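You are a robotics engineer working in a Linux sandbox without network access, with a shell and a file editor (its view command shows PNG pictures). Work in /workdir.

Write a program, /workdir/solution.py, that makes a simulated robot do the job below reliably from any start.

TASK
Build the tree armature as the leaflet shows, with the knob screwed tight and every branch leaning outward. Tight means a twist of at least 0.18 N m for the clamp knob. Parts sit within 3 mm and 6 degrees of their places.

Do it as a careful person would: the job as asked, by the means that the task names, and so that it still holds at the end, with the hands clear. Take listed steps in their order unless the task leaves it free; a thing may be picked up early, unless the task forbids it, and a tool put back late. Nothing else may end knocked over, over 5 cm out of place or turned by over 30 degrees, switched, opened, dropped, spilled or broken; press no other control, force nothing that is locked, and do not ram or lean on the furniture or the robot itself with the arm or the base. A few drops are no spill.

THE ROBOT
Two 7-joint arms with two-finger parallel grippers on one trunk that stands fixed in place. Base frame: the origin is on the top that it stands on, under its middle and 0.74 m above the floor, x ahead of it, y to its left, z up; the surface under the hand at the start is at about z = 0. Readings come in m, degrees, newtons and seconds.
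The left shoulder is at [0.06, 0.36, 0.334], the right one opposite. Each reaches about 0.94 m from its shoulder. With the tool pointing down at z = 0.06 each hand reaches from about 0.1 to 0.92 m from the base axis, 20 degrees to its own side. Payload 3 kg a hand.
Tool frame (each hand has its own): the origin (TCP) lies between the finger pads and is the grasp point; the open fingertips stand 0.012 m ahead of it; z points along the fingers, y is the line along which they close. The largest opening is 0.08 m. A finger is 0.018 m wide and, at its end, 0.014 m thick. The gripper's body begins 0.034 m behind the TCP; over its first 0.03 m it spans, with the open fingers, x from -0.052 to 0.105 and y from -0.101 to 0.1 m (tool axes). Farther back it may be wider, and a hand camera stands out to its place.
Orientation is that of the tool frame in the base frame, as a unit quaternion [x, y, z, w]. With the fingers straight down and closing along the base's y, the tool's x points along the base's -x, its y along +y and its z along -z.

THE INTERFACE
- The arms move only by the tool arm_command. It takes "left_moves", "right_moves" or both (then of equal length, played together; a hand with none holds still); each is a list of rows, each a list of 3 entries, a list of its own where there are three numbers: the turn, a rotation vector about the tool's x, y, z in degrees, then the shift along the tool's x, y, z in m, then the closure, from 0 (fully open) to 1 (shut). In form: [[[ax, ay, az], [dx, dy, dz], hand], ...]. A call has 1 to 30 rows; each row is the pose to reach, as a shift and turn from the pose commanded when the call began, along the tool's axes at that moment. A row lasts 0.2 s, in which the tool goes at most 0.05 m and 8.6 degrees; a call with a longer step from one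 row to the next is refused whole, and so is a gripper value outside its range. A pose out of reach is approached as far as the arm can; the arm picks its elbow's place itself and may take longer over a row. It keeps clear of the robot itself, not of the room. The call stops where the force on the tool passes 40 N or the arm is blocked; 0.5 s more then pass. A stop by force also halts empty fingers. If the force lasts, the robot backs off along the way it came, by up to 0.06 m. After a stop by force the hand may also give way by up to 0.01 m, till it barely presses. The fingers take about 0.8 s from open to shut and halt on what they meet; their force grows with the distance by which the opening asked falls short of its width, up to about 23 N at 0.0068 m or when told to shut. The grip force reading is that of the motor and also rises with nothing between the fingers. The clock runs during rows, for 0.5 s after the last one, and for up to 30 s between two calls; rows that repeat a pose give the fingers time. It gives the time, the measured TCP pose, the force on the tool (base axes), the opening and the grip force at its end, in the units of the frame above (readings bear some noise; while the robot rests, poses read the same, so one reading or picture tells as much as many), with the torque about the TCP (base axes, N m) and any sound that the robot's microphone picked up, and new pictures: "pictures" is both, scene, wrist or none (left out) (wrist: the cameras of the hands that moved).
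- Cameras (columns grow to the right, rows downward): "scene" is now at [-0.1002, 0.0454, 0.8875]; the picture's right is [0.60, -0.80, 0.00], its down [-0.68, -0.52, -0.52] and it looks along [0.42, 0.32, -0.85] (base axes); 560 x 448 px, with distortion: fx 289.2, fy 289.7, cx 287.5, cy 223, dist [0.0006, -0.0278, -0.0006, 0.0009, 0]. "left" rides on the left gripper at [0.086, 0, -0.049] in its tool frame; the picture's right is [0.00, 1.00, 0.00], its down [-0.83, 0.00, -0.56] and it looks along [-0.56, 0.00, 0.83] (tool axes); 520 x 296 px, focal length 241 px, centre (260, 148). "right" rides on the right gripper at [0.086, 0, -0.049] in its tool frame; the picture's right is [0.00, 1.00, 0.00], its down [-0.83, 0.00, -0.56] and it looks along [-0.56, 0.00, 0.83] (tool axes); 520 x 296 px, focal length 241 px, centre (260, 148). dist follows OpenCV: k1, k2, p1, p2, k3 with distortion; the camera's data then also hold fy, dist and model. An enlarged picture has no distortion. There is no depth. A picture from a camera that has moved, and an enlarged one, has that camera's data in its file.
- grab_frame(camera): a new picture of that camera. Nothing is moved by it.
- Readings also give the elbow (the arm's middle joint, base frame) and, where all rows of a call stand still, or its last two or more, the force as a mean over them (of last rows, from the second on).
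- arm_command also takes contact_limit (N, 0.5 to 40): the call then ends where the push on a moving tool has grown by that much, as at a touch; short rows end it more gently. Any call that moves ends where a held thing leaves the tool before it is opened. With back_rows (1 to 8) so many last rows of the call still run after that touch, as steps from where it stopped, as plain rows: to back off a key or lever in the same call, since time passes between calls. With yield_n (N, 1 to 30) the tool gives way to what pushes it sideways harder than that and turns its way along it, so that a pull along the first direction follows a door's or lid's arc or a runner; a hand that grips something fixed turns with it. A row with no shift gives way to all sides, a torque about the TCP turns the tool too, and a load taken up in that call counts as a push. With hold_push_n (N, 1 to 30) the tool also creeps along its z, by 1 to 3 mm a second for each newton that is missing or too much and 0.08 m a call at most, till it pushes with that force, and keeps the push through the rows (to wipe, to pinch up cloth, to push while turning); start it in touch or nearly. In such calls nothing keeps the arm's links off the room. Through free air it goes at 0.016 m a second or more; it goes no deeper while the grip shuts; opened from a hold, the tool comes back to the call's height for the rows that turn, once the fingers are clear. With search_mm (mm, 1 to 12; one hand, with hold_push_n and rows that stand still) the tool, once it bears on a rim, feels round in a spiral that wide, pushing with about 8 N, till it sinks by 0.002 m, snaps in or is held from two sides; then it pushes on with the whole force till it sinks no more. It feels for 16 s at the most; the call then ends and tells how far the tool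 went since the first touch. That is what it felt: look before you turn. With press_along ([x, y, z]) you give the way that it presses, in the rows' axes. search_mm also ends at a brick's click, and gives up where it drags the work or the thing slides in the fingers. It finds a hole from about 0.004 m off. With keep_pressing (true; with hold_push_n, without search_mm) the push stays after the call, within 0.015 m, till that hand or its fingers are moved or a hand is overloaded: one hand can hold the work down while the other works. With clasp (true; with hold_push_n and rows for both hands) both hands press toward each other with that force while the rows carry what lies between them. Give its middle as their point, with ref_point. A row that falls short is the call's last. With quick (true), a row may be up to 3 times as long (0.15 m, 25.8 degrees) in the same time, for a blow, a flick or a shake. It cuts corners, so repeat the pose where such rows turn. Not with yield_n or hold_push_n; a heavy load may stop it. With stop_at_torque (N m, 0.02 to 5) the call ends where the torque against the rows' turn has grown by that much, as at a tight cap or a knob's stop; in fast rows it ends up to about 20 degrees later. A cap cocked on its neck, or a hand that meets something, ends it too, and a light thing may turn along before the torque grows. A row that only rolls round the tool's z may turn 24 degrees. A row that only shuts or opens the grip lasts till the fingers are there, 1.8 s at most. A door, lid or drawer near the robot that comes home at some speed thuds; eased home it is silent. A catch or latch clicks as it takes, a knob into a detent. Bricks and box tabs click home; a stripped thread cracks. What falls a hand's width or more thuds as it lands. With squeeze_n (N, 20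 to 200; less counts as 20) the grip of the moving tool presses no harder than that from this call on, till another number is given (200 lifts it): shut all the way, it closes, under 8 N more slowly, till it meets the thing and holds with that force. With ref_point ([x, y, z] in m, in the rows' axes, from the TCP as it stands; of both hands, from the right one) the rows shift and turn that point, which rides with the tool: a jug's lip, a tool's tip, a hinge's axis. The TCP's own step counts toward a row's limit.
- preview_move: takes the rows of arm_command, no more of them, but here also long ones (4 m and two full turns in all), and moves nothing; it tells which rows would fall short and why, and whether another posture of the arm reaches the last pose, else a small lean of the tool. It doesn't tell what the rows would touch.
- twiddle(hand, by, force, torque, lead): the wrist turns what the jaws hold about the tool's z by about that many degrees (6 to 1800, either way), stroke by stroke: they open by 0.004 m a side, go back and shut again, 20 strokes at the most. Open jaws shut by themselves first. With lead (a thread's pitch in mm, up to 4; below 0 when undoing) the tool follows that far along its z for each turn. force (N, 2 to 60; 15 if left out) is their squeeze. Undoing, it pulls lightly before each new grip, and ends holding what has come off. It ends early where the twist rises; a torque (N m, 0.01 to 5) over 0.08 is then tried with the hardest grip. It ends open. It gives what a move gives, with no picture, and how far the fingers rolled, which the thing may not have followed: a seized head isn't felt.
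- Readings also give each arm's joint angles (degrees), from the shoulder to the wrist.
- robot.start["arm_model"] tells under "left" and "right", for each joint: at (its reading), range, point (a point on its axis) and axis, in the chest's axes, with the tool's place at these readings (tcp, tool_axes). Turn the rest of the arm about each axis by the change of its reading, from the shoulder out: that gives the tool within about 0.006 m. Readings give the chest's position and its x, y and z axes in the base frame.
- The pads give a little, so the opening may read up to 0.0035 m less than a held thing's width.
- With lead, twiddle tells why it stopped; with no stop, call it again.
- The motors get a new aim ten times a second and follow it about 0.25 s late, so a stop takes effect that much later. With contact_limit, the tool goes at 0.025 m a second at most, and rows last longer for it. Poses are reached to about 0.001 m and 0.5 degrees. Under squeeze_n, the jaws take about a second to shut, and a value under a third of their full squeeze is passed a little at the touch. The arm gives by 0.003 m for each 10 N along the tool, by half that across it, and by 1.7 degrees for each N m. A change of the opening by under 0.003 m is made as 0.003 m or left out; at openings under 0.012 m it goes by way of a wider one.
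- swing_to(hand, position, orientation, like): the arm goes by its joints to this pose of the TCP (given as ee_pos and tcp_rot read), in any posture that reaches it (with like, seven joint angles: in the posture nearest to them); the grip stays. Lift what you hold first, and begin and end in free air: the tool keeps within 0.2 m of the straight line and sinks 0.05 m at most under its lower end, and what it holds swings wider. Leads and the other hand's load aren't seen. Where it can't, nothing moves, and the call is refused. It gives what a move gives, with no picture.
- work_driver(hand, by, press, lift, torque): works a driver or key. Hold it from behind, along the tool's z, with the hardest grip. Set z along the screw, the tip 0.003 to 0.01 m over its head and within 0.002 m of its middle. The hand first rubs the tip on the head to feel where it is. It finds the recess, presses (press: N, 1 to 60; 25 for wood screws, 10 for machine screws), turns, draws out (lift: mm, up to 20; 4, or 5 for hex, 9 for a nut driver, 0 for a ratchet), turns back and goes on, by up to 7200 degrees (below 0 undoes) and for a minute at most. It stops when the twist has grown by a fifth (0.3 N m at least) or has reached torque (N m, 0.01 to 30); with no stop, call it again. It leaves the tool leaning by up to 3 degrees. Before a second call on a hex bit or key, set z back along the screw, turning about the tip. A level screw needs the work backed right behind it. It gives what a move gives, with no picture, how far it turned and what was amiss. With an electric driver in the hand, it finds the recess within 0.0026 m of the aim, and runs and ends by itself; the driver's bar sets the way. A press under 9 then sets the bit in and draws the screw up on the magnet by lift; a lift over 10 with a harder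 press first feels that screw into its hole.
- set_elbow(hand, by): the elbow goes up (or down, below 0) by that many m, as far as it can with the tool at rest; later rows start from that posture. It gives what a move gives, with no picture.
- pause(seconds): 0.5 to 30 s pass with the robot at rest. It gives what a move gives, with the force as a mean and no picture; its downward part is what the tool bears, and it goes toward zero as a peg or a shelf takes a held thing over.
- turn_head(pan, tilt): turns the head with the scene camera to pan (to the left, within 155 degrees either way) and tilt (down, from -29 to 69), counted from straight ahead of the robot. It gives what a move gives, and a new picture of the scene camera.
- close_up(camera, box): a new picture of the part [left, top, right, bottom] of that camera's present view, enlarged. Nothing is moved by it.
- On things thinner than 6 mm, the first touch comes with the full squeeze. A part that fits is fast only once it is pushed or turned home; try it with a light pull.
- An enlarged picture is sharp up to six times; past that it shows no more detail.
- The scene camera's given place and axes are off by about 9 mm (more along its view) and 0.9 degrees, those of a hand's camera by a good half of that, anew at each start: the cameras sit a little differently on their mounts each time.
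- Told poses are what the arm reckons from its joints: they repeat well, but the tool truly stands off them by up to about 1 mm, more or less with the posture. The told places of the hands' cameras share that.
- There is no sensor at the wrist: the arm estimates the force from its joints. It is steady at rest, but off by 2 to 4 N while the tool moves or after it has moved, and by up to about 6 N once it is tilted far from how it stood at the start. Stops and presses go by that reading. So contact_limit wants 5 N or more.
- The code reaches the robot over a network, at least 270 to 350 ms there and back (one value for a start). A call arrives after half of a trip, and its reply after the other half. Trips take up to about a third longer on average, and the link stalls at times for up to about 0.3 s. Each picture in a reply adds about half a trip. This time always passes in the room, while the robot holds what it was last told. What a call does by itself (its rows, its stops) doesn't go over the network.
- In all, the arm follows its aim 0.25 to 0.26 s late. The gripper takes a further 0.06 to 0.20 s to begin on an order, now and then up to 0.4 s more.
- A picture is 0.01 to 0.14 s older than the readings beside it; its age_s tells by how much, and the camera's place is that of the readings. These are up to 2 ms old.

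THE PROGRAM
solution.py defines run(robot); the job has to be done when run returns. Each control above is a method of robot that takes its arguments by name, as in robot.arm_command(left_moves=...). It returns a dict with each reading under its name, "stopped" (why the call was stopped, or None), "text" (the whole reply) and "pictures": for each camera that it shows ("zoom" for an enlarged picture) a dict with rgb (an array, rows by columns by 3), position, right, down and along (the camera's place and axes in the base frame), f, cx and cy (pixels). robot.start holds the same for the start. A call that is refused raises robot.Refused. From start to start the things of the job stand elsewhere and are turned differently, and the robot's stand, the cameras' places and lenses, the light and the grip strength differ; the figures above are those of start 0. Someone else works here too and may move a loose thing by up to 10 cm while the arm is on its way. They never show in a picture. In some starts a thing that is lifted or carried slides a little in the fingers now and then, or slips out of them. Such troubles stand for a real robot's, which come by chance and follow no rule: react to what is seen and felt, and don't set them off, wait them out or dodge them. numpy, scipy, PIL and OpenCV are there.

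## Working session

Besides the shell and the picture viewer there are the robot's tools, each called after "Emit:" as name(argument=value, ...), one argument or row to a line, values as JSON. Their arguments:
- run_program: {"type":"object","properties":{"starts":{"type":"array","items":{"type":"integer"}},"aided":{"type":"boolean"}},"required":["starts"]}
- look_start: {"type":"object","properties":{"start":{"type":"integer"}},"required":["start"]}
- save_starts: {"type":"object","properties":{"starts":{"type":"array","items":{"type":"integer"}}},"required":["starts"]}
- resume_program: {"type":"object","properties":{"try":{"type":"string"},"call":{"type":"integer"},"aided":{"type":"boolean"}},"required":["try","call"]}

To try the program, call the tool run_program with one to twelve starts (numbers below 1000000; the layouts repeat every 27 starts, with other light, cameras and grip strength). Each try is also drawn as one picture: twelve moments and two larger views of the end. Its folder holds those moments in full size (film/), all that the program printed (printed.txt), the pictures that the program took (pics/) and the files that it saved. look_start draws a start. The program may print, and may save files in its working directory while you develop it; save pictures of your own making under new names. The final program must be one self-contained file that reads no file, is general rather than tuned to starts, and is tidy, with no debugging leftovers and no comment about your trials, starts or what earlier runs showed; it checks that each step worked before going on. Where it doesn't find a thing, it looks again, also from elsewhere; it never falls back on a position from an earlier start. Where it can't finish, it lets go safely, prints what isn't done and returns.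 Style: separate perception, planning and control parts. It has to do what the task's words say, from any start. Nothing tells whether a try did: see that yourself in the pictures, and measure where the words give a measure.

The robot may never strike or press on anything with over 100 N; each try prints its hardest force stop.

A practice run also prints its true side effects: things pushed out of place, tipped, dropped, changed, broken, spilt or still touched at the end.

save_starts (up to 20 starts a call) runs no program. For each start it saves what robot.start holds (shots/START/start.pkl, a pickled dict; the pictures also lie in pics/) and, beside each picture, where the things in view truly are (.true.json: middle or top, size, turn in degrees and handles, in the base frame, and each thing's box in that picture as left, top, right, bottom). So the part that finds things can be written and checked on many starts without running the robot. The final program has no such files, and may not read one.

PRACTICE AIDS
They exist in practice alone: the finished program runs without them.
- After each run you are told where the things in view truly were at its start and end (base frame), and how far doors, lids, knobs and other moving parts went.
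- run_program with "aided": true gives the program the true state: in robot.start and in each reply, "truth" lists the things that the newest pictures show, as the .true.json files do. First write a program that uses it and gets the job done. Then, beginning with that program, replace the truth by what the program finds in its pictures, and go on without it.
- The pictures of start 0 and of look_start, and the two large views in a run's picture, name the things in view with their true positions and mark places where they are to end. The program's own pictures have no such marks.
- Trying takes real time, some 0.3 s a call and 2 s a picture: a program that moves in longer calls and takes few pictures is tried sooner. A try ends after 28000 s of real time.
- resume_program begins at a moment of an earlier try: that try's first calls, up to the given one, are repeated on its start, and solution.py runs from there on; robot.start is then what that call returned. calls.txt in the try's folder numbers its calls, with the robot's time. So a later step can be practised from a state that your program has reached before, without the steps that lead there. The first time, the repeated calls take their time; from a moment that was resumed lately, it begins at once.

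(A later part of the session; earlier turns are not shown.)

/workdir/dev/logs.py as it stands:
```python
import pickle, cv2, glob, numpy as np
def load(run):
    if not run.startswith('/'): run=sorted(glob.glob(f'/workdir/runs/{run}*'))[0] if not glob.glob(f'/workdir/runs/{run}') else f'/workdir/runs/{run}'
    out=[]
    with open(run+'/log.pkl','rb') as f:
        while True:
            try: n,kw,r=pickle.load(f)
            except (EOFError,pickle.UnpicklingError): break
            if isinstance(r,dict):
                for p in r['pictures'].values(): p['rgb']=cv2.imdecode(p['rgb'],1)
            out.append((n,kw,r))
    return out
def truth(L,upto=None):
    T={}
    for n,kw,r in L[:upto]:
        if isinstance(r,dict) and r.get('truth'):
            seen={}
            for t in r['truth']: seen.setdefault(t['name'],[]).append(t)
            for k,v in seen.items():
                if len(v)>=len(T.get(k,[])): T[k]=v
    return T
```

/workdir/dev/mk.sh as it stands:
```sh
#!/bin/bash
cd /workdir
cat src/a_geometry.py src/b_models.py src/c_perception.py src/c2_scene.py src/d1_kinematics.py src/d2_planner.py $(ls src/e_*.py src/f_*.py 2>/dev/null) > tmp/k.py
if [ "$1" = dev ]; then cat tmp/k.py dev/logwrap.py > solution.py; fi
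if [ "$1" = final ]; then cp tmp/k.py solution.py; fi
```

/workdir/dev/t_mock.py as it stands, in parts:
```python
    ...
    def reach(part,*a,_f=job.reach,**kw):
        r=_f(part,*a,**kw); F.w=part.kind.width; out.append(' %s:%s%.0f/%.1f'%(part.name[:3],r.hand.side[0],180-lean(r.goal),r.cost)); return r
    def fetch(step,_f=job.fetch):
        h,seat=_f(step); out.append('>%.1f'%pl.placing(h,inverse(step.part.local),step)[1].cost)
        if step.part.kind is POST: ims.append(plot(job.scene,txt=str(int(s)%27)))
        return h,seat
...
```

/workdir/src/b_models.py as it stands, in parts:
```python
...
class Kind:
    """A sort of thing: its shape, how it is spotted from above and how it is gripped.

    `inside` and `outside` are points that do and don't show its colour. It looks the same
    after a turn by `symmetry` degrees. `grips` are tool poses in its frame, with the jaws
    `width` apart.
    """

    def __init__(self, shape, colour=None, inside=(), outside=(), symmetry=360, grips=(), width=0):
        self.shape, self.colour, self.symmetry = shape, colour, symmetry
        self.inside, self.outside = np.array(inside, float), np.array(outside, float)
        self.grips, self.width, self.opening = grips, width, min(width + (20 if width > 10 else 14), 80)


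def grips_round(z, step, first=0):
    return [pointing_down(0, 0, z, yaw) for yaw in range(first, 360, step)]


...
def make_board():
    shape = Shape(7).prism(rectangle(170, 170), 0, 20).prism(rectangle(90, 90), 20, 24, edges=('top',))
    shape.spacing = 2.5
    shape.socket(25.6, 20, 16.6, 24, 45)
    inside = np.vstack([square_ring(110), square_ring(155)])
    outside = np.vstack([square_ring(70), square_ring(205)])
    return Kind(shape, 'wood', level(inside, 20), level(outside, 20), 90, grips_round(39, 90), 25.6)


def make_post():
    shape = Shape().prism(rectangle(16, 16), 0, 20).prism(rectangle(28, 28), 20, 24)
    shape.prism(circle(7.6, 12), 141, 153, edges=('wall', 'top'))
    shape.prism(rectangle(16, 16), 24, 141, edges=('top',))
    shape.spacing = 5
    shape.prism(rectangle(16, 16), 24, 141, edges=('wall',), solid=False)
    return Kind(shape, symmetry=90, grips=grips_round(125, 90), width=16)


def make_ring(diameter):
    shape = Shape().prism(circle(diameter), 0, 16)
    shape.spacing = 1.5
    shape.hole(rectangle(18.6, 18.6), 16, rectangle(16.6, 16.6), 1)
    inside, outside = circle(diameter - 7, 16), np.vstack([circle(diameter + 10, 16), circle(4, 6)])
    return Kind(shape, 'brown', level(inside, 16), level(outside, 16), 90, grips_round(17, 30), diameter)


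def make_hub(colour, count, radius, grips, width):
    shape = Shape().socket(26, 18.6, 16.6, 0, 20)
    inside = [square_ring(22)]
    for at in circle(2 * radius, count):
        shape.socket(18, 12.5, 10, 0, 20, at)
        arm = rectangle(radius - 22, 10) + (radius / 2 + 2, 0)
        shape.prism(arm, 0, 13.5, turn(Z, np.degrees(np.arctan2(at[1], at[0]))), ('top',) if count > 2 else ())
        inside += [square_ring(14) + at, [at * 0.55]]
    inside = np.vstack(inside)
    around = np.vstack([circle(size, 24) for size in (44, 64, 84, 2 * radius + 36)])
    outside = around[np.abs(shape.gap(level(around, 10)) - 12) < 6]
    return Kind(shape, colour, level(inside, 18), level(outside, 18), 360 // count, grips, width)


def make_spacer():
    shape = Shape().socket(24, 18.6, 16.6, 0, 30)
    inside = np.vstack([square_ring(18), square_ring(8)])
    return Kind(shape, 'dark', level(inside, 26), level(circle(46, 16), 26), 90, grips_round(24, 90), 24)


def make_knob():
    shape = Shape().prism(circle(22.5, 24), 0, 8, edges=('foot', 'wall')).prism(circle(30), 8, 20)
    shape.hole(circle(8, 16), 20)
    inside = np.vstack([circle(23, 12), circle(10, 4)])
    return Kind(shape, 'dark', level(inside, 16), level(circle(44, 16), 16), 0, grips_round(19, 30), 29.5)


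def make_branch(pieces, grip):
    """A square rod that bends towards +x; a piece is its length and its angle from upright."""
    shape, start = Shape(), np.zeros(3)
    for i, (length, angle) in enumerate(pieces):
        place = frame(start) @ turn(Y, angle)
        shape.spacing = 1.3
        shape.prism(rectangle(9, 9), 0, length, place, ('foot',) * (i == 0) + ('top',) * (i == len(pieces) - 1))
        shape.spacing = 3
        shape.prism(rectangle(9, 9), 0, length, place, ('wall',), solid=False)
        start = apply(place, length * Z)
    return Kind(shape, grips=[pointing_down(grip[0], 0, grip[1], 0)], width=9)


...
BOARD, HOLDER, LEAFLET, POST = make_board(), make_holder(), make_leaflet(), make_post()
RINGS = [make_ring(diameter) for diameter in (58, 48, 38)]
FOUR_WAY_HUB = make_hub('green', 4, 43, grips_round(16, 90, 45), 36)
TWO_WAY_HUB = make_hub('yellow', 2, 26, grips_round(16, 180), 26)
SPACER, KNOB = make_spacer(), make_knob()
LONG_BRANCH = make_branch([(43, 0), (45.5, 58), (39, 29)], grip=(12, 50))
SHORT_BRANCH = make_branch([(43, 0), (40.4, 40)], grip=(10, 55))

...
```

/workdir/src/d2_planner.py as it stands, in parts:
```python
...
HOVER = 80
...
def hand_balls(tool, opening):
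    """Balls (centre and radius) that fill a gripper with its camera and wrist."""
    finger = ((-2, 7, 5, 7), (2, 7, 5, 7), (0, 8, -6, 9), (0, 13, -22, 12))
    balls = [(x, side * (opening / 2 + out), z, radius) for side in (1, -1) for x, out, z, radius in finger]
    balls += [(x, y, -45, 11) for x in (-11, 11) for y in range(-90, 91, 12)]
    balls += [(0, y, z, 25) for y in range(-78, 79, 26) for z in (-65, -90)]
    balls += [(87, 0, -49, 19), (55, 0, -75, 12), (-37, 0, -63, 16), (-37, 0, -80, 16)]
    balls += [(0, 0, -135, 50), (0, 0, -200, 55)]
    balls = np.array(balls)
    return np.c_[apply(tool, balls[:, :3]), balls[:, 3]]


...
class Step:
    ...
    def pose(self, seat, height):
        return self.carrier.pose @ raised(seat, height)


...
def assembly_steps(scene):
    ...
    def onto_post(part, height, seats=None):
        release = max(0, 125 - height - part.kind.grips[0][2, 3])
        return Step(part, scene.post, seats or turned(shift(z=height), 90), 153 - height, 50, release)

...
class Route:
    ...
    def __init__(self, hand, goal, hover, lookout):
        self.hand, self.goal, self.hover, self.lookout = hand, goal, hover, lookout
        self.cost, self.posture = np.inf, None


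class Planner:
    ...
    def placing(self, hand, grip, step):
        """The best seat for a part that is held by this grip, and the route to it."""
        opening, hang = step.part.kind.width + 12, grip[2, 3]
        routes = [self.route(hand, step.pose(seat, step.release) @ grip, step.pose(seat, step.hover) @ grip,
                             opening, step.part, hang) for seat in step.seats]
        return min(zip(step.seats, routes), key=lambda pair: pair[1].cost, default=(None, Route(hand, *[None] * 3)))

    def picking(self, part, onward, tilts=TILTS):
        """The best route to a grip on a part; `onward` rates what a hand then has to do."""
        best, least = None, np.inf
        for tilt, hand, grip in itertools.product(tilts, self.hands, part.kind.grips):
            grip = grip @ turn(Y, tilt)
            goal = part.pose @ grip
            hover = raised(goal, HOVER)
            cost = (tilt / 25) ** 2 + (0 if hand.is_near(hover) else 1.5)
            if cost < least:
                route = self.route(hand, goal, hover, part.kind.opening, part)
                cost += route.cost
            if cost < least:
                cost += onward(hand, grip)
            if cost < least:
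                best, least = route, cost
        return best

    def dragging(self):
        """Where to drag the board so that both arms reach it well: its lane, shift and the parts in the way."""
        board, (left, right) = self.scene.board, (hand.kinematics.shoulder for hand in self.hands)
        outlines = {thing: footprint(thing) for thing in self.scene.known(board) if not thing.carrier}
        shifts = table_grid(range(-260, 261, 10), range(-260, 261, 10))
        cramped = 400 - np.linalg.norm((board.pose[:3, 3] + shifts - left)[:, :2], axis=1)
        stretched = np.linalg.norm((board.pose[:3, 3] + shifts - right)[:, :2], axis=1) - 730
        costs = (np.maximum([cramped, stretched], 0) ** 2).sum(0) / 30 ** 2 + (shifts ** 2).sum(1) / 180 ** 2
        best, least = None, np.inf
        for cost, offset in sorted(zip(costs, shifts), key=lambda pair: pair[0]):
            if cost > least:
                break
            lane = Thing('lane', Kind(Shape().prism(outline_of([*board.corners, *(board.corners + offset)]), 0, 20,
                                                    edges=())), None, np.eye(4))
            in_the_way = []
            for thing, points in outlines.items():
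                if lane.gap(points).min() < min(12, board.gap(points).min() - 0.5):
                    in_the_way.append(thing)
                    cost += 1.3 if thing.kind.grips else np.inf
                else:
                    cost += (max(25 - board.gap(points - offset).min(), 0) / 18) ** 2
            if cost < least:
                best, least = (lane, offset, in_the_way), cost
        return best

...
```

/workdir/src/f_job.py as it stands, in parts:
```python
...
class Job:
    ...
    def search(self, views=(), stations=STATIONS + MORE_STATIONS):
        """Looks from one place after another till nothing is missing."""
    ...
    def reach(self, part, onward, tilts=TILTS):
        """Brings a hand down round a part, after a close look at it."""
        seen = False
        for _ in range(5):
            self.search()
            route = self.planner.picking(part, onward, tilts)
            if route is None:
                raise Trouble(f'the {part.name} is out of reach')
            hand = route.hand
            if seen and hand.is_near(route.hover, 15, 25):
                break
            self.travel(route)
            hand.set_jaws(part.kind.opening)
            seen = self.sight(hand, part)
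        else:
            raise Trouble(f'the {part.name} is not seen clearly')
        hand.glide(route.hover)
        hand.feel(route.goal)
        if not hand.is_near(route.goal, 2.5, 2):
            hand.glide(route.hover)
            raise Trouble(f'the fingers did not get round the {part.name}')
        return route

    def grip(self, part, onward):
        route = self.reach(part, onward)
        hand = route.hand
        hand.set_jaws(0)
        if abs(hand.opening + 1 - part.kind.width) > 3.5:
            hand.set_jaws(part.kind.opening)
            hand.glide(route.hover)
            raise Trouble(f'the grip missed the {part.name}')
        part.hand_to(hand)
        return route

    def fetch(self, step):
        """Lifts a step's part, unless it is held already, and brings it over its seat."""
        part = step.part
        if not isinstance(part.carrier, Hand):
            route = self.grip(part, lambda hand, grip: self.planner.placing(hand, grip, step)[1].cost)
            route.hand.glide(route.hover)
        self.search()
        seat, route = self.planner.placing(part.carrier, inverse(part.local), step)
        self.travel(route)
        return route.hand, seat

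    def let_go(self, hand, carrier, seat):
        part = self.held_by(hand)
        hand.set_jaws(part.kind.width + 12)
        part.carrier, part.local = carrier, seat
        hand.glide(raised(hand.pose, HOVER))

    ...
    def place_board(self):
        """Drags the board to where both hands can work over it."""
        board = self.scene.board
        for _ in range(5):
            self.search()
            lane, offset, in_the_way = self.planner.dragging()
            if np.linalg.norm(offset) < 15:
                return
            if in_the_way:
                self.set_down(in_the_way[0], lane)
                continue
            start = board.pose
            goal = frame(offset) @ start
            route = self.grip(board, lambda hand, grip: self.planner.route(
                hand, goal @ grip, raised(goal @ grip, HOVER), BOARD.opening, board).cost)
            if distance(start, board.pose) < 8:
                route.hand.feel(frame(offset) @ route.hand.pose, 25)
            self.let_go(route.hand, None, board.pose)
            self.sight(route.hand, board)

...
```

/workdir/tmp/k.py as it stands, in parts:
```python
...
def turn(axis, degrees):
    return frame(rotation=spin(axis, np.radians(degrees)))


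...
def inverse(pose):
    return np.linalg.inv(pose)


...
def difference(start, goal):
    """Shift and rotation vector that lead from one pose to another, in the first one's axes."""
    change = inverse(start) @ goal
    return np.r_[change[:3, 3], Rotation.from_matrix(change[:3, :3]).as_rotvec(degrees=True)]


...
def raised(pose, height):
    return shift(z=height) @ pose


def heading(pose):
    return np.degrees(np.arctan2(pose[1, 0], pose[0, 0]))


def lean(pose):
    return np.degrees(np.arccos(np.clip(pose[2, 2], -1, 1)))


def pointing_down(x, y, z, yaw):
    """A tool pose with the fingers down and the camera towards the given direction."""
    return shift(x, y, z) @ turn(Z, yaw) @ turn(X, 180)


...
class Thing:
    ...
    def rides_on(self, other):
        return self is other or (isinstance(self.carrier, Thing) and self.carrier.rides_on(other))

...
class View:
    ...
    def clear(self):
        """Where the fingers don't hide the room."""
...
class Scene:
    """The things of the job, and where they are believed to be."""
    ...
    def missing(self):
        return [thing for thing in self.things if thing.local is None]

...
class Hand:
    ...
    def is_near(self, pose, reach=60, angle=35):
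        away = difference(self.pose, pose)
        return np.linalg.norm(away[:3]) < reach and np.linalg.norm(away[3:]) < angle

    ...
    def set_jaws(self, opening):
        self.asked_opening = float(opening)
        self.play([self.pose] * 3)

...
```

```bash
cd /workdir; python - <<'E'
p='src/b_models.py'; s=open(p).read()
s=s.replace('''    after a turn by `symmetry` degrees. `grips` are tool poses in its frame, with the jaws
    `width` apart.
    """

    def __init__(self, shape, colour=None, inside=(), outside=(), symmetry=360, grips=(), width=0):
''','''    after a turn by `symmetry` degrees.
    """

    def __init__(self, shape, colour=None, inside=(), outside=(), symmetry=360, grips=()):
''')
s=s.replace('''        self.grips, self.width, self.opening = grips, width, min(width + (20 if width > 10 else 14), 80)


def grips_round(z, step, first=0):
    return [pointing_down(0, 0, z, yaw) for yaw in range(first, 360, step)]
''','''        self.grips = grips


class Grip:
    """A tool pose in a thing's frame, the thing's width there, and a price for choosing it."""

    def __init__(self, pose, width, cost=0.0):
        self.pose, self.width, self.cost = pose, width, cost
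        self.opening = min(2 * width, width + 18, 80)

    def tilted(self, degrees):
        return Grip(self.pose @ turn(Y, degrees), self.width, self.cost + (degrees / 22) ** 2)


def grips_round(z, width, step, first=0, cost=0.0):
    return [Grip(pointing_down(0, 0, z, yaw), width, cost) for yaw in range(first, 360, step)]
''')
s=s.replace("grips_round(39, 90), 25.6)","grips_round(39, 25.6, 90))").replace("grips=grips_round(125, 90), width=16)","grips=grips_round(125, 16, 90))")
s=s.replace("grips_round(17, 30), diameter)","grips_round(17, diameter, 30))").replace("def make_hub(colour, count, radius, grips, width)","def make_hub(colour, count, radius, grips)").replace("360 // count, grips, width)","360 // count, grips)")
s=s.replace("grips_round(24, 90), 24)","grips_round(24, 24, 90))").replace("grips_round(19, 30), 29.5)","grips_round(19, 30, 30))")
s=s.replace("""grips=[pointing_down(grip[0], 0, grip[1], 0)], width=9)""","""grips=[Grip(pointing_down(x, 0, z, 0), 9, 2 * i) for i, (x, z) in enumerate(grips)])""").replace("def make_branch(pieces, grip)","def make_branch(pieces, grips)")
s=s.replace("grips_round(16, 90, 45), 36)","grips_round(16, 36.5, 90, 45))").replace("grips_round(16, 180), 26)","grips_round(16, 26, 180) + grips_round(16, 70, 180, 90, cost=2))")
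s=s.replace("grip=(12, 50))","grips=[(12, 50), (28, 61)])").replace("grip=(10, 55))","grips=[(10, 55)])")
open(p,'w').write(s)

p='src/d2_planner.py'; s=open(p).read()
s=s.replace('''    finger = ((-2, 7, 5, 7), (2, 7, 5, 7), (0, 8, -6, 9), (0, 13, -22, 12))
    balls = [(x, side * (opening / 2 + out), z, radius) for side in (1, -1) for x, out, z, radius in finger]
''','''    finger = ((4, 8), (10, 8), (4, 0), (10, 0), (11, -8), (4, -12), (15, -16), (19, -24), (6, -24), (22, -30))
    balls = [(x, side * (opening / 2 + out), z, 4) for side in (1, -1) for out, z in finger for x in (-5, 5)]
''')
s=s.replace("125 - height - part.kind.grips[0][2, 3]","130 - height - part.kind.grips[0].pose[2, 3]")
s=s.replace("self.cost, self.posture = np.inf, None","self.cost, self.posture, self.grip = np.inf, None, None")
s=s.replace('''        opening, hang = step.part.kind.width + 12, grip[2, 3]
        routes = [self.route(hand, step.pose(seat, step.release) @ grip, step.pose(seat, step.hover) @ grip,
                             opening, step.part, hang) for seat in step.seats]
''','''        routes = [self.route(hand, step.pose(seat, step.release) @ grip.pose, step.pose(seat, step.hover) @ grip.pose,
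                             grip.opening, step.part, grip.pose[2, 3]) for seat in step.seats]
''')
s=s.replace('''            grip = grip @ turn(Y, tilt)
            goal = part.pose @ grip
            hover = raised(goal, HOVER)
            cost = (tilt / 25) ** 2 + (0 if hand.is_near(hover) else 1.5)
            if cost < least:
                route = self.route(hand, goal, hover, part.kind.opening, part)
                cost += route.cost
''','''            grip = grip.tilted(tilt)
            goal = part.pose @ grip.pose
            hover = raised(goal, HOVER)
            cost = grip.cost + (0 if hand.is_near(hover) else 1.5)
            if cost < least:
                route = self.route(hand, goal, hover, grip.opening, part)
                route.grip = grip
                cost += route.cost
''')
s=s.replace("        best, least = None, np.inf\n        for cost, offset in sorted","        best, least = None, costs[len(costs) // 2] - 2\n        for cost, offset in sorted")
s=s.replace('''"""Where to drag the board so that both arms reach it well: its lane, shift and the parts in the way."""''','''"""How to drag the board to where both arms reach it well: its lane, its shift and the
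        parts in the way. None if there is nothing to be gained."""''')
open(p,'w').write(s)

p='src/f_job.py'; s=open(p).read()
s=s.replace("hand.set_jaws(part.kind.opening)\n            seen","hand.set_jaws(route.grip.opening)\n            seen")
s=s.replace('''        if abs(hand.opening + 1 - part.kind.width) > 3.5:
            hand.set_jaws(part.kind.opening)
''','''        if abs(hand.opening + 1 - route.grip.width) > 3.5:
            hand.set_jaws(route.grip.opening)
''')
s=s.replace("self.planner.placing(part.carrier, inverse(part.local), step)","self.planner.placing(part.carrier, Grip(inverse(part.local), part.carrier.opening), step)")
s=s.replace("hand.set_jaws(part.kind.width + 12)","hand.set_jaws(Grip(hand.pose, hand.opening + 1).opening)")
s=s.replace('''            lane, offset, in_the_way = self.planner.dragging()
            if np.linalg.norm(offset) < 15:
                return
''','''            drag = self.planner.dragging()
            if drag is None:
                return
            lane, offset, in_the_way = drag
''').replace("for _ in range(5):\n            self.search()\n            drag","for _ in range(8):\n            self.search()\n            drag")
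s=s.replace("hand, goal @ grip, raised(goal @ grip, HOVER), BOARD.opening, board)","hand, goal @ grip.pose, raised(goal @ grip.pose, HOVER), grip.opening, board)")
open(p,'w').write(s)
p='dev/t_mock.py'; s=open(p).read()
s=s.replace("F.w=part.kind.width","F.w=r.grip.width").replace("pl.placing(h,inverse(step.part.local),step)","pl.placing(h,Grip(inverse(step.part.local),h.opening),step)")
open(p,'w').write(s)
E
dev/mk.sh; (python dev/t_mock.py 33 34 36 38 39 > tmp/o2.txt) & python dev/t_mock.py 27 28 29 31 32 | uniq; wait; uniq tmp/o2.txt
```

```text
0 [371.9 128.8]  fou:r0/0.0>0.1 boa:l30/0.1 pos:l0/0.2>0.1 lar:r0/0.2>0.0 med:l15/0.3>0.2 sma:r15/0.3>0.1 fou:r0/0.1>0.0 spa:l30/1.1>0.2 two:r0/0.5>0.0 kno:l0/0.5>0.0 kno:l0/0.0 lon:l3/3.0>0.7 lon:l3/3.4>0.1 lon:l3/4.8>0.2 lon:l12/3.9>1.5 sho:l12/2.8>0.1 sho:l3/3.8>1.7 27s
1 [410.8 255. ]  boa:r0/0.0 pos:l0/0.0>0.1 lar:l15/0.1>0.2 med:r15/0.1>0.1 sma:r0/0.1>0.0 fou:r0/0.1>0.0 spa:l30/2.8>0.2 two:r0/0.1>0.0 kno:l45/3.9>0.3 kno:r0/0.0 lon:l3/2.6>1.7 lon:l3/1.6>0.2 lon:l3/2.2>0.1 lon:l12/1.7>0.2 sho:l12/0.9>0.1 sho:l3/0.4>0.1 33s
2 [414.3 186.9]  fou:r0/0.1>0.1 boa:r0/0.0 pos:l0/0.1>0.1 lar:l15/1.0>0.3 med:r0/0.1>0.0 sma:r0/0.2>0.0 fou:r0/0.1>0.0 spa:l30/0.4>0.2 two:r0/0.1>0.0 kno:l45/0.6>0.0 kno:r0/0.0 lon:l12/3.4>1.0 lon:l3/3.4>0.0 lon:l3/3.6>0.0 lon:l3/3.8>0.1 sho:l12/2.1>0.1 sho:l12/0.4>0.7 31s
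4 [373.4 125. ]  fou:l0/0.1>0.4 boa:r0/0.0 pos:l0/0.2>0.1 lar:l15/0.3>0.2 med:l0/0.1>0.0 sma:r15/0.7>0.1 fou:l0/0.4>0.0 spa:r15/0.1>0.2 two:r0/0.1>0.0 kno:l45/0.6>0.1 kno:r0/0.0 lon:l3/3.4>0.0 lon:l3/3.7>0.1 lon:l3/5.0>0.1 lon:l3/6.1>3.6 sho:l12/4.7>0.1 sho:l3/3.8>1.8 32s
5 [403.9 203. ]  lar:r0/0.2>0.1 sma:r0/0.0>0.1 fou:l0/0.1>0.1 boa:r15/0.2 pos:l0/0.1>0.1 lar:r0/0.1>0.0 med:r0/0.1>0.0 sma:r0/0.1>0.0 fou:l0/0.1>0.0 spa:l30/0.9>0.2 two:r0/0.1>0.0 kno:l0/0.2>0.0 kno:l0/0.0 lon:l3/2.6>0.5 lon:l3/3.0>2.0 lon:l3/4.4>0.0 lon:l3/5.8>0.1 sho:l12/2.7>0.1 sho:l12/1.7>0.8 50s
6 [395.2 157. ]  fou:r0/0.1>0.1 boa:r0/0.0 pos:l15/0.1>0.2 lar:l0/0.7>0.0 med:r0/0.1>0.0 sma:r15/0.1>0.1 fou:r0/0.1>0.0 spa:l30/0.3>0.3 two:r0/0.1>0.0 kno:l15/0.2>0.0 kno:l0/0.0 lon:l3/3.0>0.3 lon:l3/3.3>1.2 lon:l3/4.8>0.1 lon:l12/3.5>0.2 sho:l12/2.3>0.1 sho:l12/2.0>0.2 33s
7 [402.5 243.4]  boa:r0/0.0 pos:l0/0.1>0.1 lar:l0/0.6>0.0 med:r0/0.1>0.0 sma:r0/0.1>0.0 fou:r0/0.1>0.0 spa:l30/0.9>0.2 two:r0/0.1>0.0 kno:l30/0.4>0.0 kno:l0/0.0 lon:l3/3.1>0.3 lon:l3/3.3>1.7 lon:l3/3.5>1.3 lon:l3/3.7>0.1 sho:l12/2.2>0.1 sho:l12/0.5>0.4 33s
9 [422.8 253.7]  boa:r0/0.0 pos:l0/0.1>0.1 lar:r15/0.2>0.1 med:r15/0.2>0.1 sma:r0/0.1>0.0 fou:r0/0.1>0.0 spa:r15/0.2>0.2 two:r0/0.1>0.0 kno:l45/1.3>0.2 kno:r0/0.0 lon:l3/3.5>0.1 lon:l3/3.6>0.9 lon:l3/4.9>0.7 lon:l3/6.3>0.4 sho:l3/2.9>0.0 sho:l3/0.8>0.3 28s
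11 [373.6 144.3]  fou:l0/0.1>0.5 boa:r0/0.0 pos:l0/0.6>0.1 lar:l0/0.5>0.0 med:r0/0.1>0.0 sma:r0/0.6>0.0 fou:l0/0.5>0.0 spa:r30/0.8>0.2 two:r0/0.1>0.0 kno:l30/0.1>0.2 kno:l0/0.0 lon:l3/3.0>0.1 lon:l3/3.4>0.2 lon:l3/4.8>0.3 lon:l12/4.4>2.0 sho:l12/2.4>0.1 sho:l3/4.0>2.0 29s
12 [350.6 111.1]  sma:l15/1.2>0.1 fou:l0/0.1>0.1 boa:l15/0.9 pos:l15/0.0>0.1 lar:r15/0.2>0.1 med:l15/0.4>0.1 sma:l0/0.1>0.0 fou:l0/0.1>0.0 spa:l30/0.3>0.2 two:r0/0.2>0.1 kno:l15/0.2>0.0 kno:l0/0.0 lon:l3/3.0>0.5 lon:l3/3.0>1.8 lon:l3/4.2>0.7 lon:l3/5.0>0.1 sho:l3/3.1>0.0 sho:l3/0.5>1.2 34s
```

```bash
cd /workdir; cat > dev/logwrap.py <<'E'


# ---- development wrapper (not part of the final program)
import pickle as _pickle, traceback as _tb, time as _time
np.set_printoptions(precision=1, suppress=True, linewidth=200)
class _Log:
    def __init__(s, robot):
        s._r = robot; s.start = robot.start; s.Refused = robot.Refused; s._f = open('log.pkl', 'wb'); s._t = open('trace.txt', 'w'); s.n = -1; s.clock = 0; s._w('start', {}, robot.start)
    def say(s, *a): print('%d %.0fs' % (s.n, s.clock), *a, file=s._t, flush=True)
    def _w(s, name, kw, r):
        if name != 'fit': s.n += 1
        if isinstance(r, dict):
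            s.clock = r.get('clock', s.clock)
            r = dict(r); r['pictures'] = {k: dict(p, rgb=cv2.imencode('.png', p['rgb'], [cv2.IMWRITE_PNG_COMPRESSION, 1])[1]) for k, p in (r.get('pictures') or {}).items()}
        _pickle.dump((name, kw, r), s._f); s._f.flush()
    def __getattr__(s, name):
        def call(**kw):
            try: r = getattr(s._r, name)(**kw)
            except s.Refused as e:
                s._w(name, kw, str(e)); s.say('REFUSED', name, e); raise
            s._w(name, kw, r)
            if r.get('stopped') and not kw.get('contact_limit'): s.say('STOPPED', name, r['stopped'][:150])
            for line in r['text'].split('\n'):
                if any(w in line for w in ('thud', 'click', 'crack', 'sound')): s.say('SOUND', line[:120])
            return r
        return call
def _hook(cls, name, after):
    f = getattr(cls, name)
    def g(*a, **k):
        try: r = f(*a, **k)
        except Trouble as e:
            if not getattr(e, 'told', 0): _L.say('TROUBLE', name, e); e.told = 1
            raise
        after(r, *a, **k); return r
    setattr(cls, name, g)
def _state(h): r = h.link.reading; return 'at %s F %s w %.1f' % (h.pose[:3, 3], np.array(r[h.side + '_contact_force']), h.opening)
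def _install():
    fit0 = fit; last = []
    def fit1(*a, **k): m = fit0(*a, **k); last.append(m); return m
    globals()['fit'] = fit1
    refit0 = Scene.refit
    def refit1(s, view, thing, slack, pivot=None, whole=False):
        before = thing.pose; snap = [t.pose for t in s.things]; last.clear()
        ok = refit0(s, view, thing, slack, pivot, whole); m = max(last, key=lambda m: m.support); p = before if pivot is None else pivot
        _L._w('fit', dict(n=view.n, mount=view.camera.mount, white=view.camera.white, tool=view.tool, opening=view.opening, poses=snap, thing=s.things.index(thing), slack=slack, pivot=pivot, whole=whole,
                          members=[i for i, t in enumerate(s.things) if (t.rides_on(thing) if whole else t is thing)], result=m.pose, support=m.support, held=isinstance(thing.carrier, Hand)), None)
        _L.say('  fit', 'held' if isinstance(thing.carrier, Hand) else '', thing.name, '%.2f/%d' % (m.support, m.count), difference(p, m.pose @ inverse(before) @ p), 'at', m.pose[:3, 3], '' if ok else 'FAILED'); return ok
    Scene.refit = refit1
    def looked(v, h, *a, **k): v.n = _L.n; v.opening = h.opening
    _hook(Hand, 'look', looked)
    _hook(Hand, 'glide', lambda r, h, g, *a, **k: np.abs(difference(h.pose, g)).max() > 0.6 and _L.say('  glide err', difference(g, h.pose)))
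    _hook(Hand, 'feel', lambda r, h, g, *a, **k: _L.say('  feel err', difference(g, h.pose), _state(h), (r or '')[:60]))
    _hook(Hand, 'swing', lambda r, h, g, q: np.abs(q - h.link.reading[h.side + '_joint angles']).max() > 12 and _L.say('  swing', q, h.link.reading[h.side + '_joint angles']))
    _hook(Hand, 'screw', lambda r, h, *a, **k: _L.say('  screw', r, _state(h), h.link.reading['stopped']))
    _hook(Job, 'reach', lambda r, j, p, *a, **k: _L.say('REACH', p.name, r.hand.side, 'tilt %.0f yaw %.0f cost %.1f' % (180 - lean(r.goal), heading(r.goal), r.cost), np.array(r.hand.link.reading[r.hand.side + '_joint angles'])))
    _hook(Job, 'grip', lambda r, j, p, *a, **k: _L.say('  grip', _state(r.hand), r.hand.link.reading[r.hand.side + '_gripper_force']))
    _hook(Job, 'insert', lambda r, j, h, st, seat, *a: _L.say('INSERT', st.part.name, r, a, difference(st.pose(seat, st.release), st.part.pose)))
    _hook(Job, 'search', lambda r, j, *a, **k: None)
    _hook(Job, 'follow', lambda r, j, *a, **k: None)
    _hook(Job, 'mount', lambda r, j, st: _L.say('MOUNTED', st.part.name, 'wall %.0f' % (_time.time() - _T0)))
    _hook(Scene, 'find', lambda r, s, *a: _L.say('FIND', [(t.name, t.pose[:2, 3]) for t in dict.fromkeys(x[1] for x in r)], 'missing', [t.name for t in s.missing()]))
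_run = run
def run(robot):
    global _L, _T0
    _T0 = _time.time(); _L = _Log(robot); _install()
    try: _run(_L)
    except Exception: _L.say(_tb.format_exc()); print(_tb.format_exc()[-600:])
    print('clock %.0f wall %.0f calls %d' % (_L.clock, _time.time() - _T0, _L.n))
E
sed -i 's/            if isinstance(r,dict):\n                for p/&/' dev/logs.py; dev/mk.sh dev; python -c "import solution"
```

```text
(no output)
```

Emit:
run_program(
  starts=[1,2,9,7],
  aided=true,
)

```text
start 1: the program ran to its end; ended at 550 s after 313 calls; force stops 0; side effects: ar small is still touched; picture: runs/013_start1/film.png
truly, at the start (base frame, m): armature board middle [0.281, 0.265, 0.023], turned -100.0 degrees; square post middle [0.448, 0.416, 0.082], turned -73.0 degrees; large cork ring middle [0.179, 0.075, 0.008], turned -107.0 degrees; medium cork ring middle [0.175, -0.077, 0.008], turned -82.0 degrees; small cork ring middle [0.29, 0.092, 0.008], turned -84.0 degrees; four-way hub middle [0.427, 0.092, 0.01], turned -89.0 degrees; two-way hub middle [0.376, -0.057, 0.01], turned -115.0 degrees; long branch middle [0.409, 0.651, 0.055], turned 17.0 degrees; long branch middle [0.42, 0.615, 0.055], turned 17.0 degrees; long branch middle [0.431, 0.578, 0.055], turned 17.0 degrees; long branch middle [0.442, 0.542, 0.055], turned 17.0 degrees; short branch middle [0.437, 0.501, 0.043], turned 17.0 degrees; short branch middle [0.448, 0.464, 0.043], turned 17.0 degrees; armature leaflet middle [0.624, 0.27, 0.133], turned -90.0 degrees; branch holder middle [0.422, 0.53, 0.011], turned -73.0 degrees; short log middle [0.38, -0.245, 0.025], turned -100.0 degrees
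truly, at the end (base frame, m): armature board middle [0.41, 0.256, 0.023], turned -100.0 degrees; square post middle [0.41, 0.256, 0.102], turned 171.0 degrees; large cork ring middle [0.41, 0.256, 0.057], turned -100.0 degrees; medium cork ring middle [0.41, 0.256, 0.073], turned 80.0 degrees; small cork ring middle [0.412, 0.258, 0.18], turned -5.0 degrees; four-way hub middle [0.427, 0.092, 0.01], turned -89.0 degrees; spacer middle [0.241, 0.426, 0.015], turned -57.0 degrees; two-way hub middle [0.376, -0.057, 0.01], turned -115.0 degrees; long branch middle [0.409, 0.651, 0.055], turned 17.0 degrees; long branch middle [0.42, 0.615, 0.055], turned 17.0 degrees; long branch middle [0.431, 0.578, 0.055], turned 17.0 degrees; long branch middle [0.442, 0.542, 0.055], turned 17.0 degrees; short branch middle [0.437, 0.501, 0.043], turned 17.0 degrees; short branch middle [0.448, 0.464, 0.043], turned 17.0 degrees; clamp knob middle [0.173, 0.424, 0.01], turned 169.0 degrees; armature leaflet middle [0.624, 0.27, 0.133], turned -90.0 degrees
the small ring does not go on
the small ring does not go on
the small ring does not go on
the small ring does not go on
t recent call last):
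  File "solution.py", line 1436, in run
    try: _run(_L)
         ~~~~^^^^
  File "solution.py", line 1370, in run
    Job(robot).build()
    ~~~~~~~~~~~~~~~~^^
  File "solution.py", line 1362, in build
    self.attempt(self.mount, step)
    ~~~~~~~~~~~~^^^^^^^^^^^^^^^^^^
  File "solution.py", line 1352, in attempt
    return action(*arguments)
  File "solution.py", line 1400, in g
    try: r = f(*a, **k)
             ~^^^^^^^^^
  File "solution.py", line 1337, in mount
    raise Trouble(f'the {part.name} does not go on')
<run_path>.Trouble: the small ring does not go on

clock 550 wall 1372 calls 313

start 2: the program ran to its end; ended at 650 s after 357 calls; force stops 0; side effects: ar small is still touched; picture: runs/013_start2/film.png
truly, at the start (base frame, m): armature board middle [0.306, 0.286, 0.023], turned -85.0 degrees; square post middle [0.452, 0.382, 0.082], turned -88.0 degrees; large cork ring middle [0.148, 0.093, 0.008], turned -85.0 degrees; medium cork ring middle [0.311, -0.074, 0.008], turned -92.0 degrees; small cork ring middle [0.222, 0.123, 0.008], turned -78.0 degrees; four-way hub middle [0.394, 0.095, 0.01], turned -93.0 degrees; spacer middle [0.277, 0.44, 0.015], turned -92.0 degrees; two-way hub middle [0.508, -0.028, 0.01], turned -90.0 degrees; long branch middle [0.476, 0.619, 0.055], turned 2.0 degrees; long branch middle [0.477, 0.581, 0.055], turned 2.0 degrees; long branch middle [0.478, 0.543, 0.055], turned 2.0 degrees; long branch middle [0.479, 0.505, 0.055], turned 2.0 degrees; short branch middle [0.464, 0.467, 0.043], turned 2.0 degrees; short branch middle [0.465, 0.429, 0.043], turned 2.0 degrees; armature leaflet middle [0.626, 0.274, 0.133], turned -90.0 degrees; branch holder middle [0.458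, 0.499, 0.011], turned -88.0 degrees
truly, at the end (base frame, m): armature board middle [0.41, 0.186, 0.023], turned -86.0 degrees; square post middle [0.41, 0.186, 0.102], turned 93.0 degrees; large cork ring middle [0.41, 0.185, 0.057], turned -176.0 degrees; medium cork ring middle [0.41, 0.186, 0.073], turned -86.0 degrees; small cork ring middle [0.412, 0.186, 0.181], turned 179.0 degrees; four-way hub middle [0.4, 0.0, 0.01], turned -3.0 degrees; two-way hub middle [0.508, -0.028, 0.01], turned -90.0 degrees; long branch middle [0.476, 0.619, 0.055], turned 1.0 degrees; long branch middle [0.477, 0.581, 0.055], turned 1.0 degrees; long branch middle [0.478, 0.543, 0.055], turned 1.0 degrees; long branch middle [0.479, 0.505, 0.055], turned 1.0 degrees; short branch middle [0.464, 0.467, 0.043], turned 1.0 degrees; short branch middle [0.465, 0.429, 0.043], turned 1.0 degrees; armature leaflet middle [0.626, 0.274, 0.133], turned -90.0 degrees; branch holder middle [0.457, 0.499, 0.011], turned -89.0 degrees
the medium ring is not seen clearly
the small ring does not go on
the small ring does not go on
the small ring does not go on
the small ring does not go on
t recent call last):
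  File "solution.py", line 1436, in run
    try: _run(_L)
         ~~~~^^^^
  File "solution.py", line 1370, in run
    Job(robot).build()
    ~~~~~~~~~~~~~~~~^^
  File "solution.py", line 1362, in build
    self.attempt(self.mount, step)
    ~~~~~~~~~~~~^^^^^^^^^^^^^^^^^^
  File "solution.py", line 1352, in attempt
    return action(*arguments)
  File "solution.py", line 1400, in g
    try: r = f(*a, **k)
             ~^^^^^^^^^
  File "solution.py", line 1337, in mount
    raise Trouble(f'the {part.name} does not go on')
<run_path>.Trouble: the small ring does not go on

clock 650 wall 1528 calls 357

start 9: the program ran to its end; ended at 550 s after 323 calls; force stops 0; side effects: ar small is still touched; picture: runs/013_start9/film.png
truly, at the start (base frame, m): armature board middle [0.353, 0.274, 0.023], turned -92.0 degrees; square post middle [0.408, 0.43, 0.082], turned -89.0 degrees; large cork ring middle [0.181, 0.117, 0.008], turned -118.0 degrees; medium cork ring middle [0.177, -0.069, 0.008], turned -98.0 degrees; small cork ring middle [0.276, 0.123, 0.008], turned -103.0 degrees; four-way hub middle [0.387, 0.09, 0.01], turned -109.0 degrees; spacer middle [0.337, 0.396, 0.015], turned -116.0 degrees; two-way hub middle [0.481, -0.052, 0.01], turned -116.0 degrees; long branch middle [0.436, 0.666, 0.055], turned 1.0 degrees; long branch middle [0.437, 0.628, 0.055], turned 1.0 degrees; long branch middle [0.437, 0.59, 0.055], turned 1.0 degrees; long branch middle [0.437, 0.552, 0.055], turned 1.0 degrees; short branch middle [0.421, 0.514, 0.043], turned 1.0 degrees; short branch middle [0.421, 0.476, 0.043], turned 1.0 degrees; branch holder middle [0.415, 0.546, 0.011], turned -89.0 degrees; armature leaflet middle [0.617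, 0.248, 0.133], turned -90.0 degrees
truly, at the end (base frame, m): armature board middle [0.415, 0.254, 0.023], turned -91.0 degrees; square post middle [0.414, 0.254, 0.102], turned 177.0 degrees; large cork ring middle [0.414, 0.254, 0.057], turned 87.0 degrees; medium cork ring middle [0.415, 0.254, 0.073], turned 89.0 degrees; small cork ring middle [0.415, 0.253, 0.181], turned -97.0 degrees; four-way hub middle [0.387, 0.09, 0.01], turned -109.0 degrees; spacer middle [0.337, 0.396, 0.015], turned -116.0 degrees; two-way hub middle [0.481, -0.052, 0.01], turned -116.0 degrees; long branch middle [0.436, 0.666, 0.055], turned 1.0 degrees; long branch middle [0.437, 0.628, 0.055], turned 1.0 degrees; long branch middle [0.437, 0.59, 0.055], turned 1.0 degrees; long branch middle [0.437, 0.552, 0.055], turned 1.0 degrees; short branch middle [0.421, 0.514, 0.043], turned 1.0 degrees; short branch middle [0.421, 0.476, 0.043], turned 1.0 degrees; armature leaflet middle [0.617, 0.248, 0.133], turned -90.0 degrees; branch holder middle [0.415, 0.546, 0.011], turned -89.0 degrees
the small ring does not go on
the small ring does not go on
the small ring does not go on
the small ring does not go on
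t recent call last):
  File "solution.py", line 1436, in run
    try: _run(_L)
         ~~~~^^^^
  File "solution.py", line 1370, in run
    Job(robot).build()
    ~~~~~~~~~~~~~~~~^^
  File "solution.py", line 1362, in build
    self.attempt(self.mount, step)
    ~~~~~~~~~~~~^^^^^^^^^^^^^^^^^^
  File "solution.py", line 1352, in attempt
    return action(*arguments)
  File "solution.py", line 1400, in g
    try: r = f(*a, **k)
             ~^^^^^^^^^
  File "solution.py", line 1337, in mount
    raise Trouble(f'the {part.name} does not go on')
<run_path>.Trouble: the small ring does not go on

clock 550 wall 1371 calls 323

start 7: the program ran to its end; ended at 617 s after 355 calls; force stops 0; side effects: ar small is still touched; picture: runs/013_start7/film.png
truly, at the start (base frame, m): armature board middle [0.293, 0.274, 0.023], turned -84.0 degrees; square post middle [0.457, 0.387, 0.082], turned -88.0 degrees; large cork ring middle [0.182, 0.051, 0.008], turned -114.0 degrees; medium cork ring middle [0.332, 0.026, 0.008], turned -86.0 degrees; small cork ring middle [0.23, 0.133, 0.008], turned -120.0 degrees; four-way hub middle [0.442, 0.096, 0.01], turned -79.0 degrees; spacer middle [0.268, 0.397, 0.015], turned -77.0 degrees; two-way hub middle [0.414, -0.062, 0.01], turned -103.0 degrees; long branch middle [0.48, 0.624, 0.055], turned 2.0 degrees; long branch middle [0.481, 0.586, 0.055], turned 2.0 degrees; long branch middle [0.482, 0.548, 0.055], turned 2.0 degrees; long branch middle [0.484, 0.51, 0.055], turned 2.0 degrees; short branch middle [0.468, 0.472, 0.043], turned 2.0 degrees; short branch middle [0.469, 0.434, 0.043], turned 2.0 degrees; branch holder middle [0.462, 0.504, 0.011], turned -88.0 degrees; armature leaflet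 middle [0.62, 0.272, 0.133], turned -89.0 degrees
truly, at the end (base frame, m): armature board middle [0.403, 0.203, 0.023], turned -84.0 degrees; square post middle [0.403, 0.203, 0.102], turned -83.0 degrees; large cork ring middle [0.403, 0.203, 0.057], turned -175.0 degrees; medium cork ring middle [0.403, 0.203, 0.073], turned 96.0 degrees; small cork ring middle [0.405, 0.202, 0.18], turned 101.0 degrees; four-way hub middle [0.44, 0.039, 0.01], turned 102.0 degrees; spacer middle [0.268, 0.397, 0.015], turned -77.0 degrees; two-way hub middle [0.414, -0.062, 0.01], turned -103.0 degrees; long branch middle [0.48, 0.624, 0.055], turned 2.0 degrees; long branch middle [0.481, 0.586, 0.055], turned 2.0 degrees; long branch middle [0.482, 0.548, 0.055], turned 2.0 degrees; long branch middle [0.483, 0.51, 0.055], turned 2.0 degrees; short branch middle [0.468, 0.472, 0.043], turned 2.0 degrees; short branch middle [0.469, 0.434, 0.043], turned 2.0 degrees; clamp knob middle [0.249, 0.485, 0.01], turned 167.0 degrees; armature leaflet middle [0.62, 0.272, 0.133], turned -89.0 degrees
the small ring does not go on
the small ring does not go on
the small ring does not go on
the small ring does not go on
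t recent call last):
  File "solution.py", line 1436, in run
    try: _run(_L)
         ~~~~^^^^
  File "solution.py", line 1370, in run
    Job(robot).build()
    ~~~~~~~~~~~~~~~~^^
  File "solution.py", line 1362, in build
    self.attempt(self.mount, step)
    ~~~~~~~~~~~~^^^^^^^^^^^^^^^^^^
  File "solution.py", line 1352, in attempt
    return action(*arguments)
  File "solution.py", line 1400, in g
    try: r = f(*a, **k)
             ~^^^^^^^^^
  File "solution.py", line 1337, in mount
    raise Trouble(f'the {part.name} does not go on')
<run_path>.Trouble: the small ring does not go on

clock 617 wall 1500 calls 355
```

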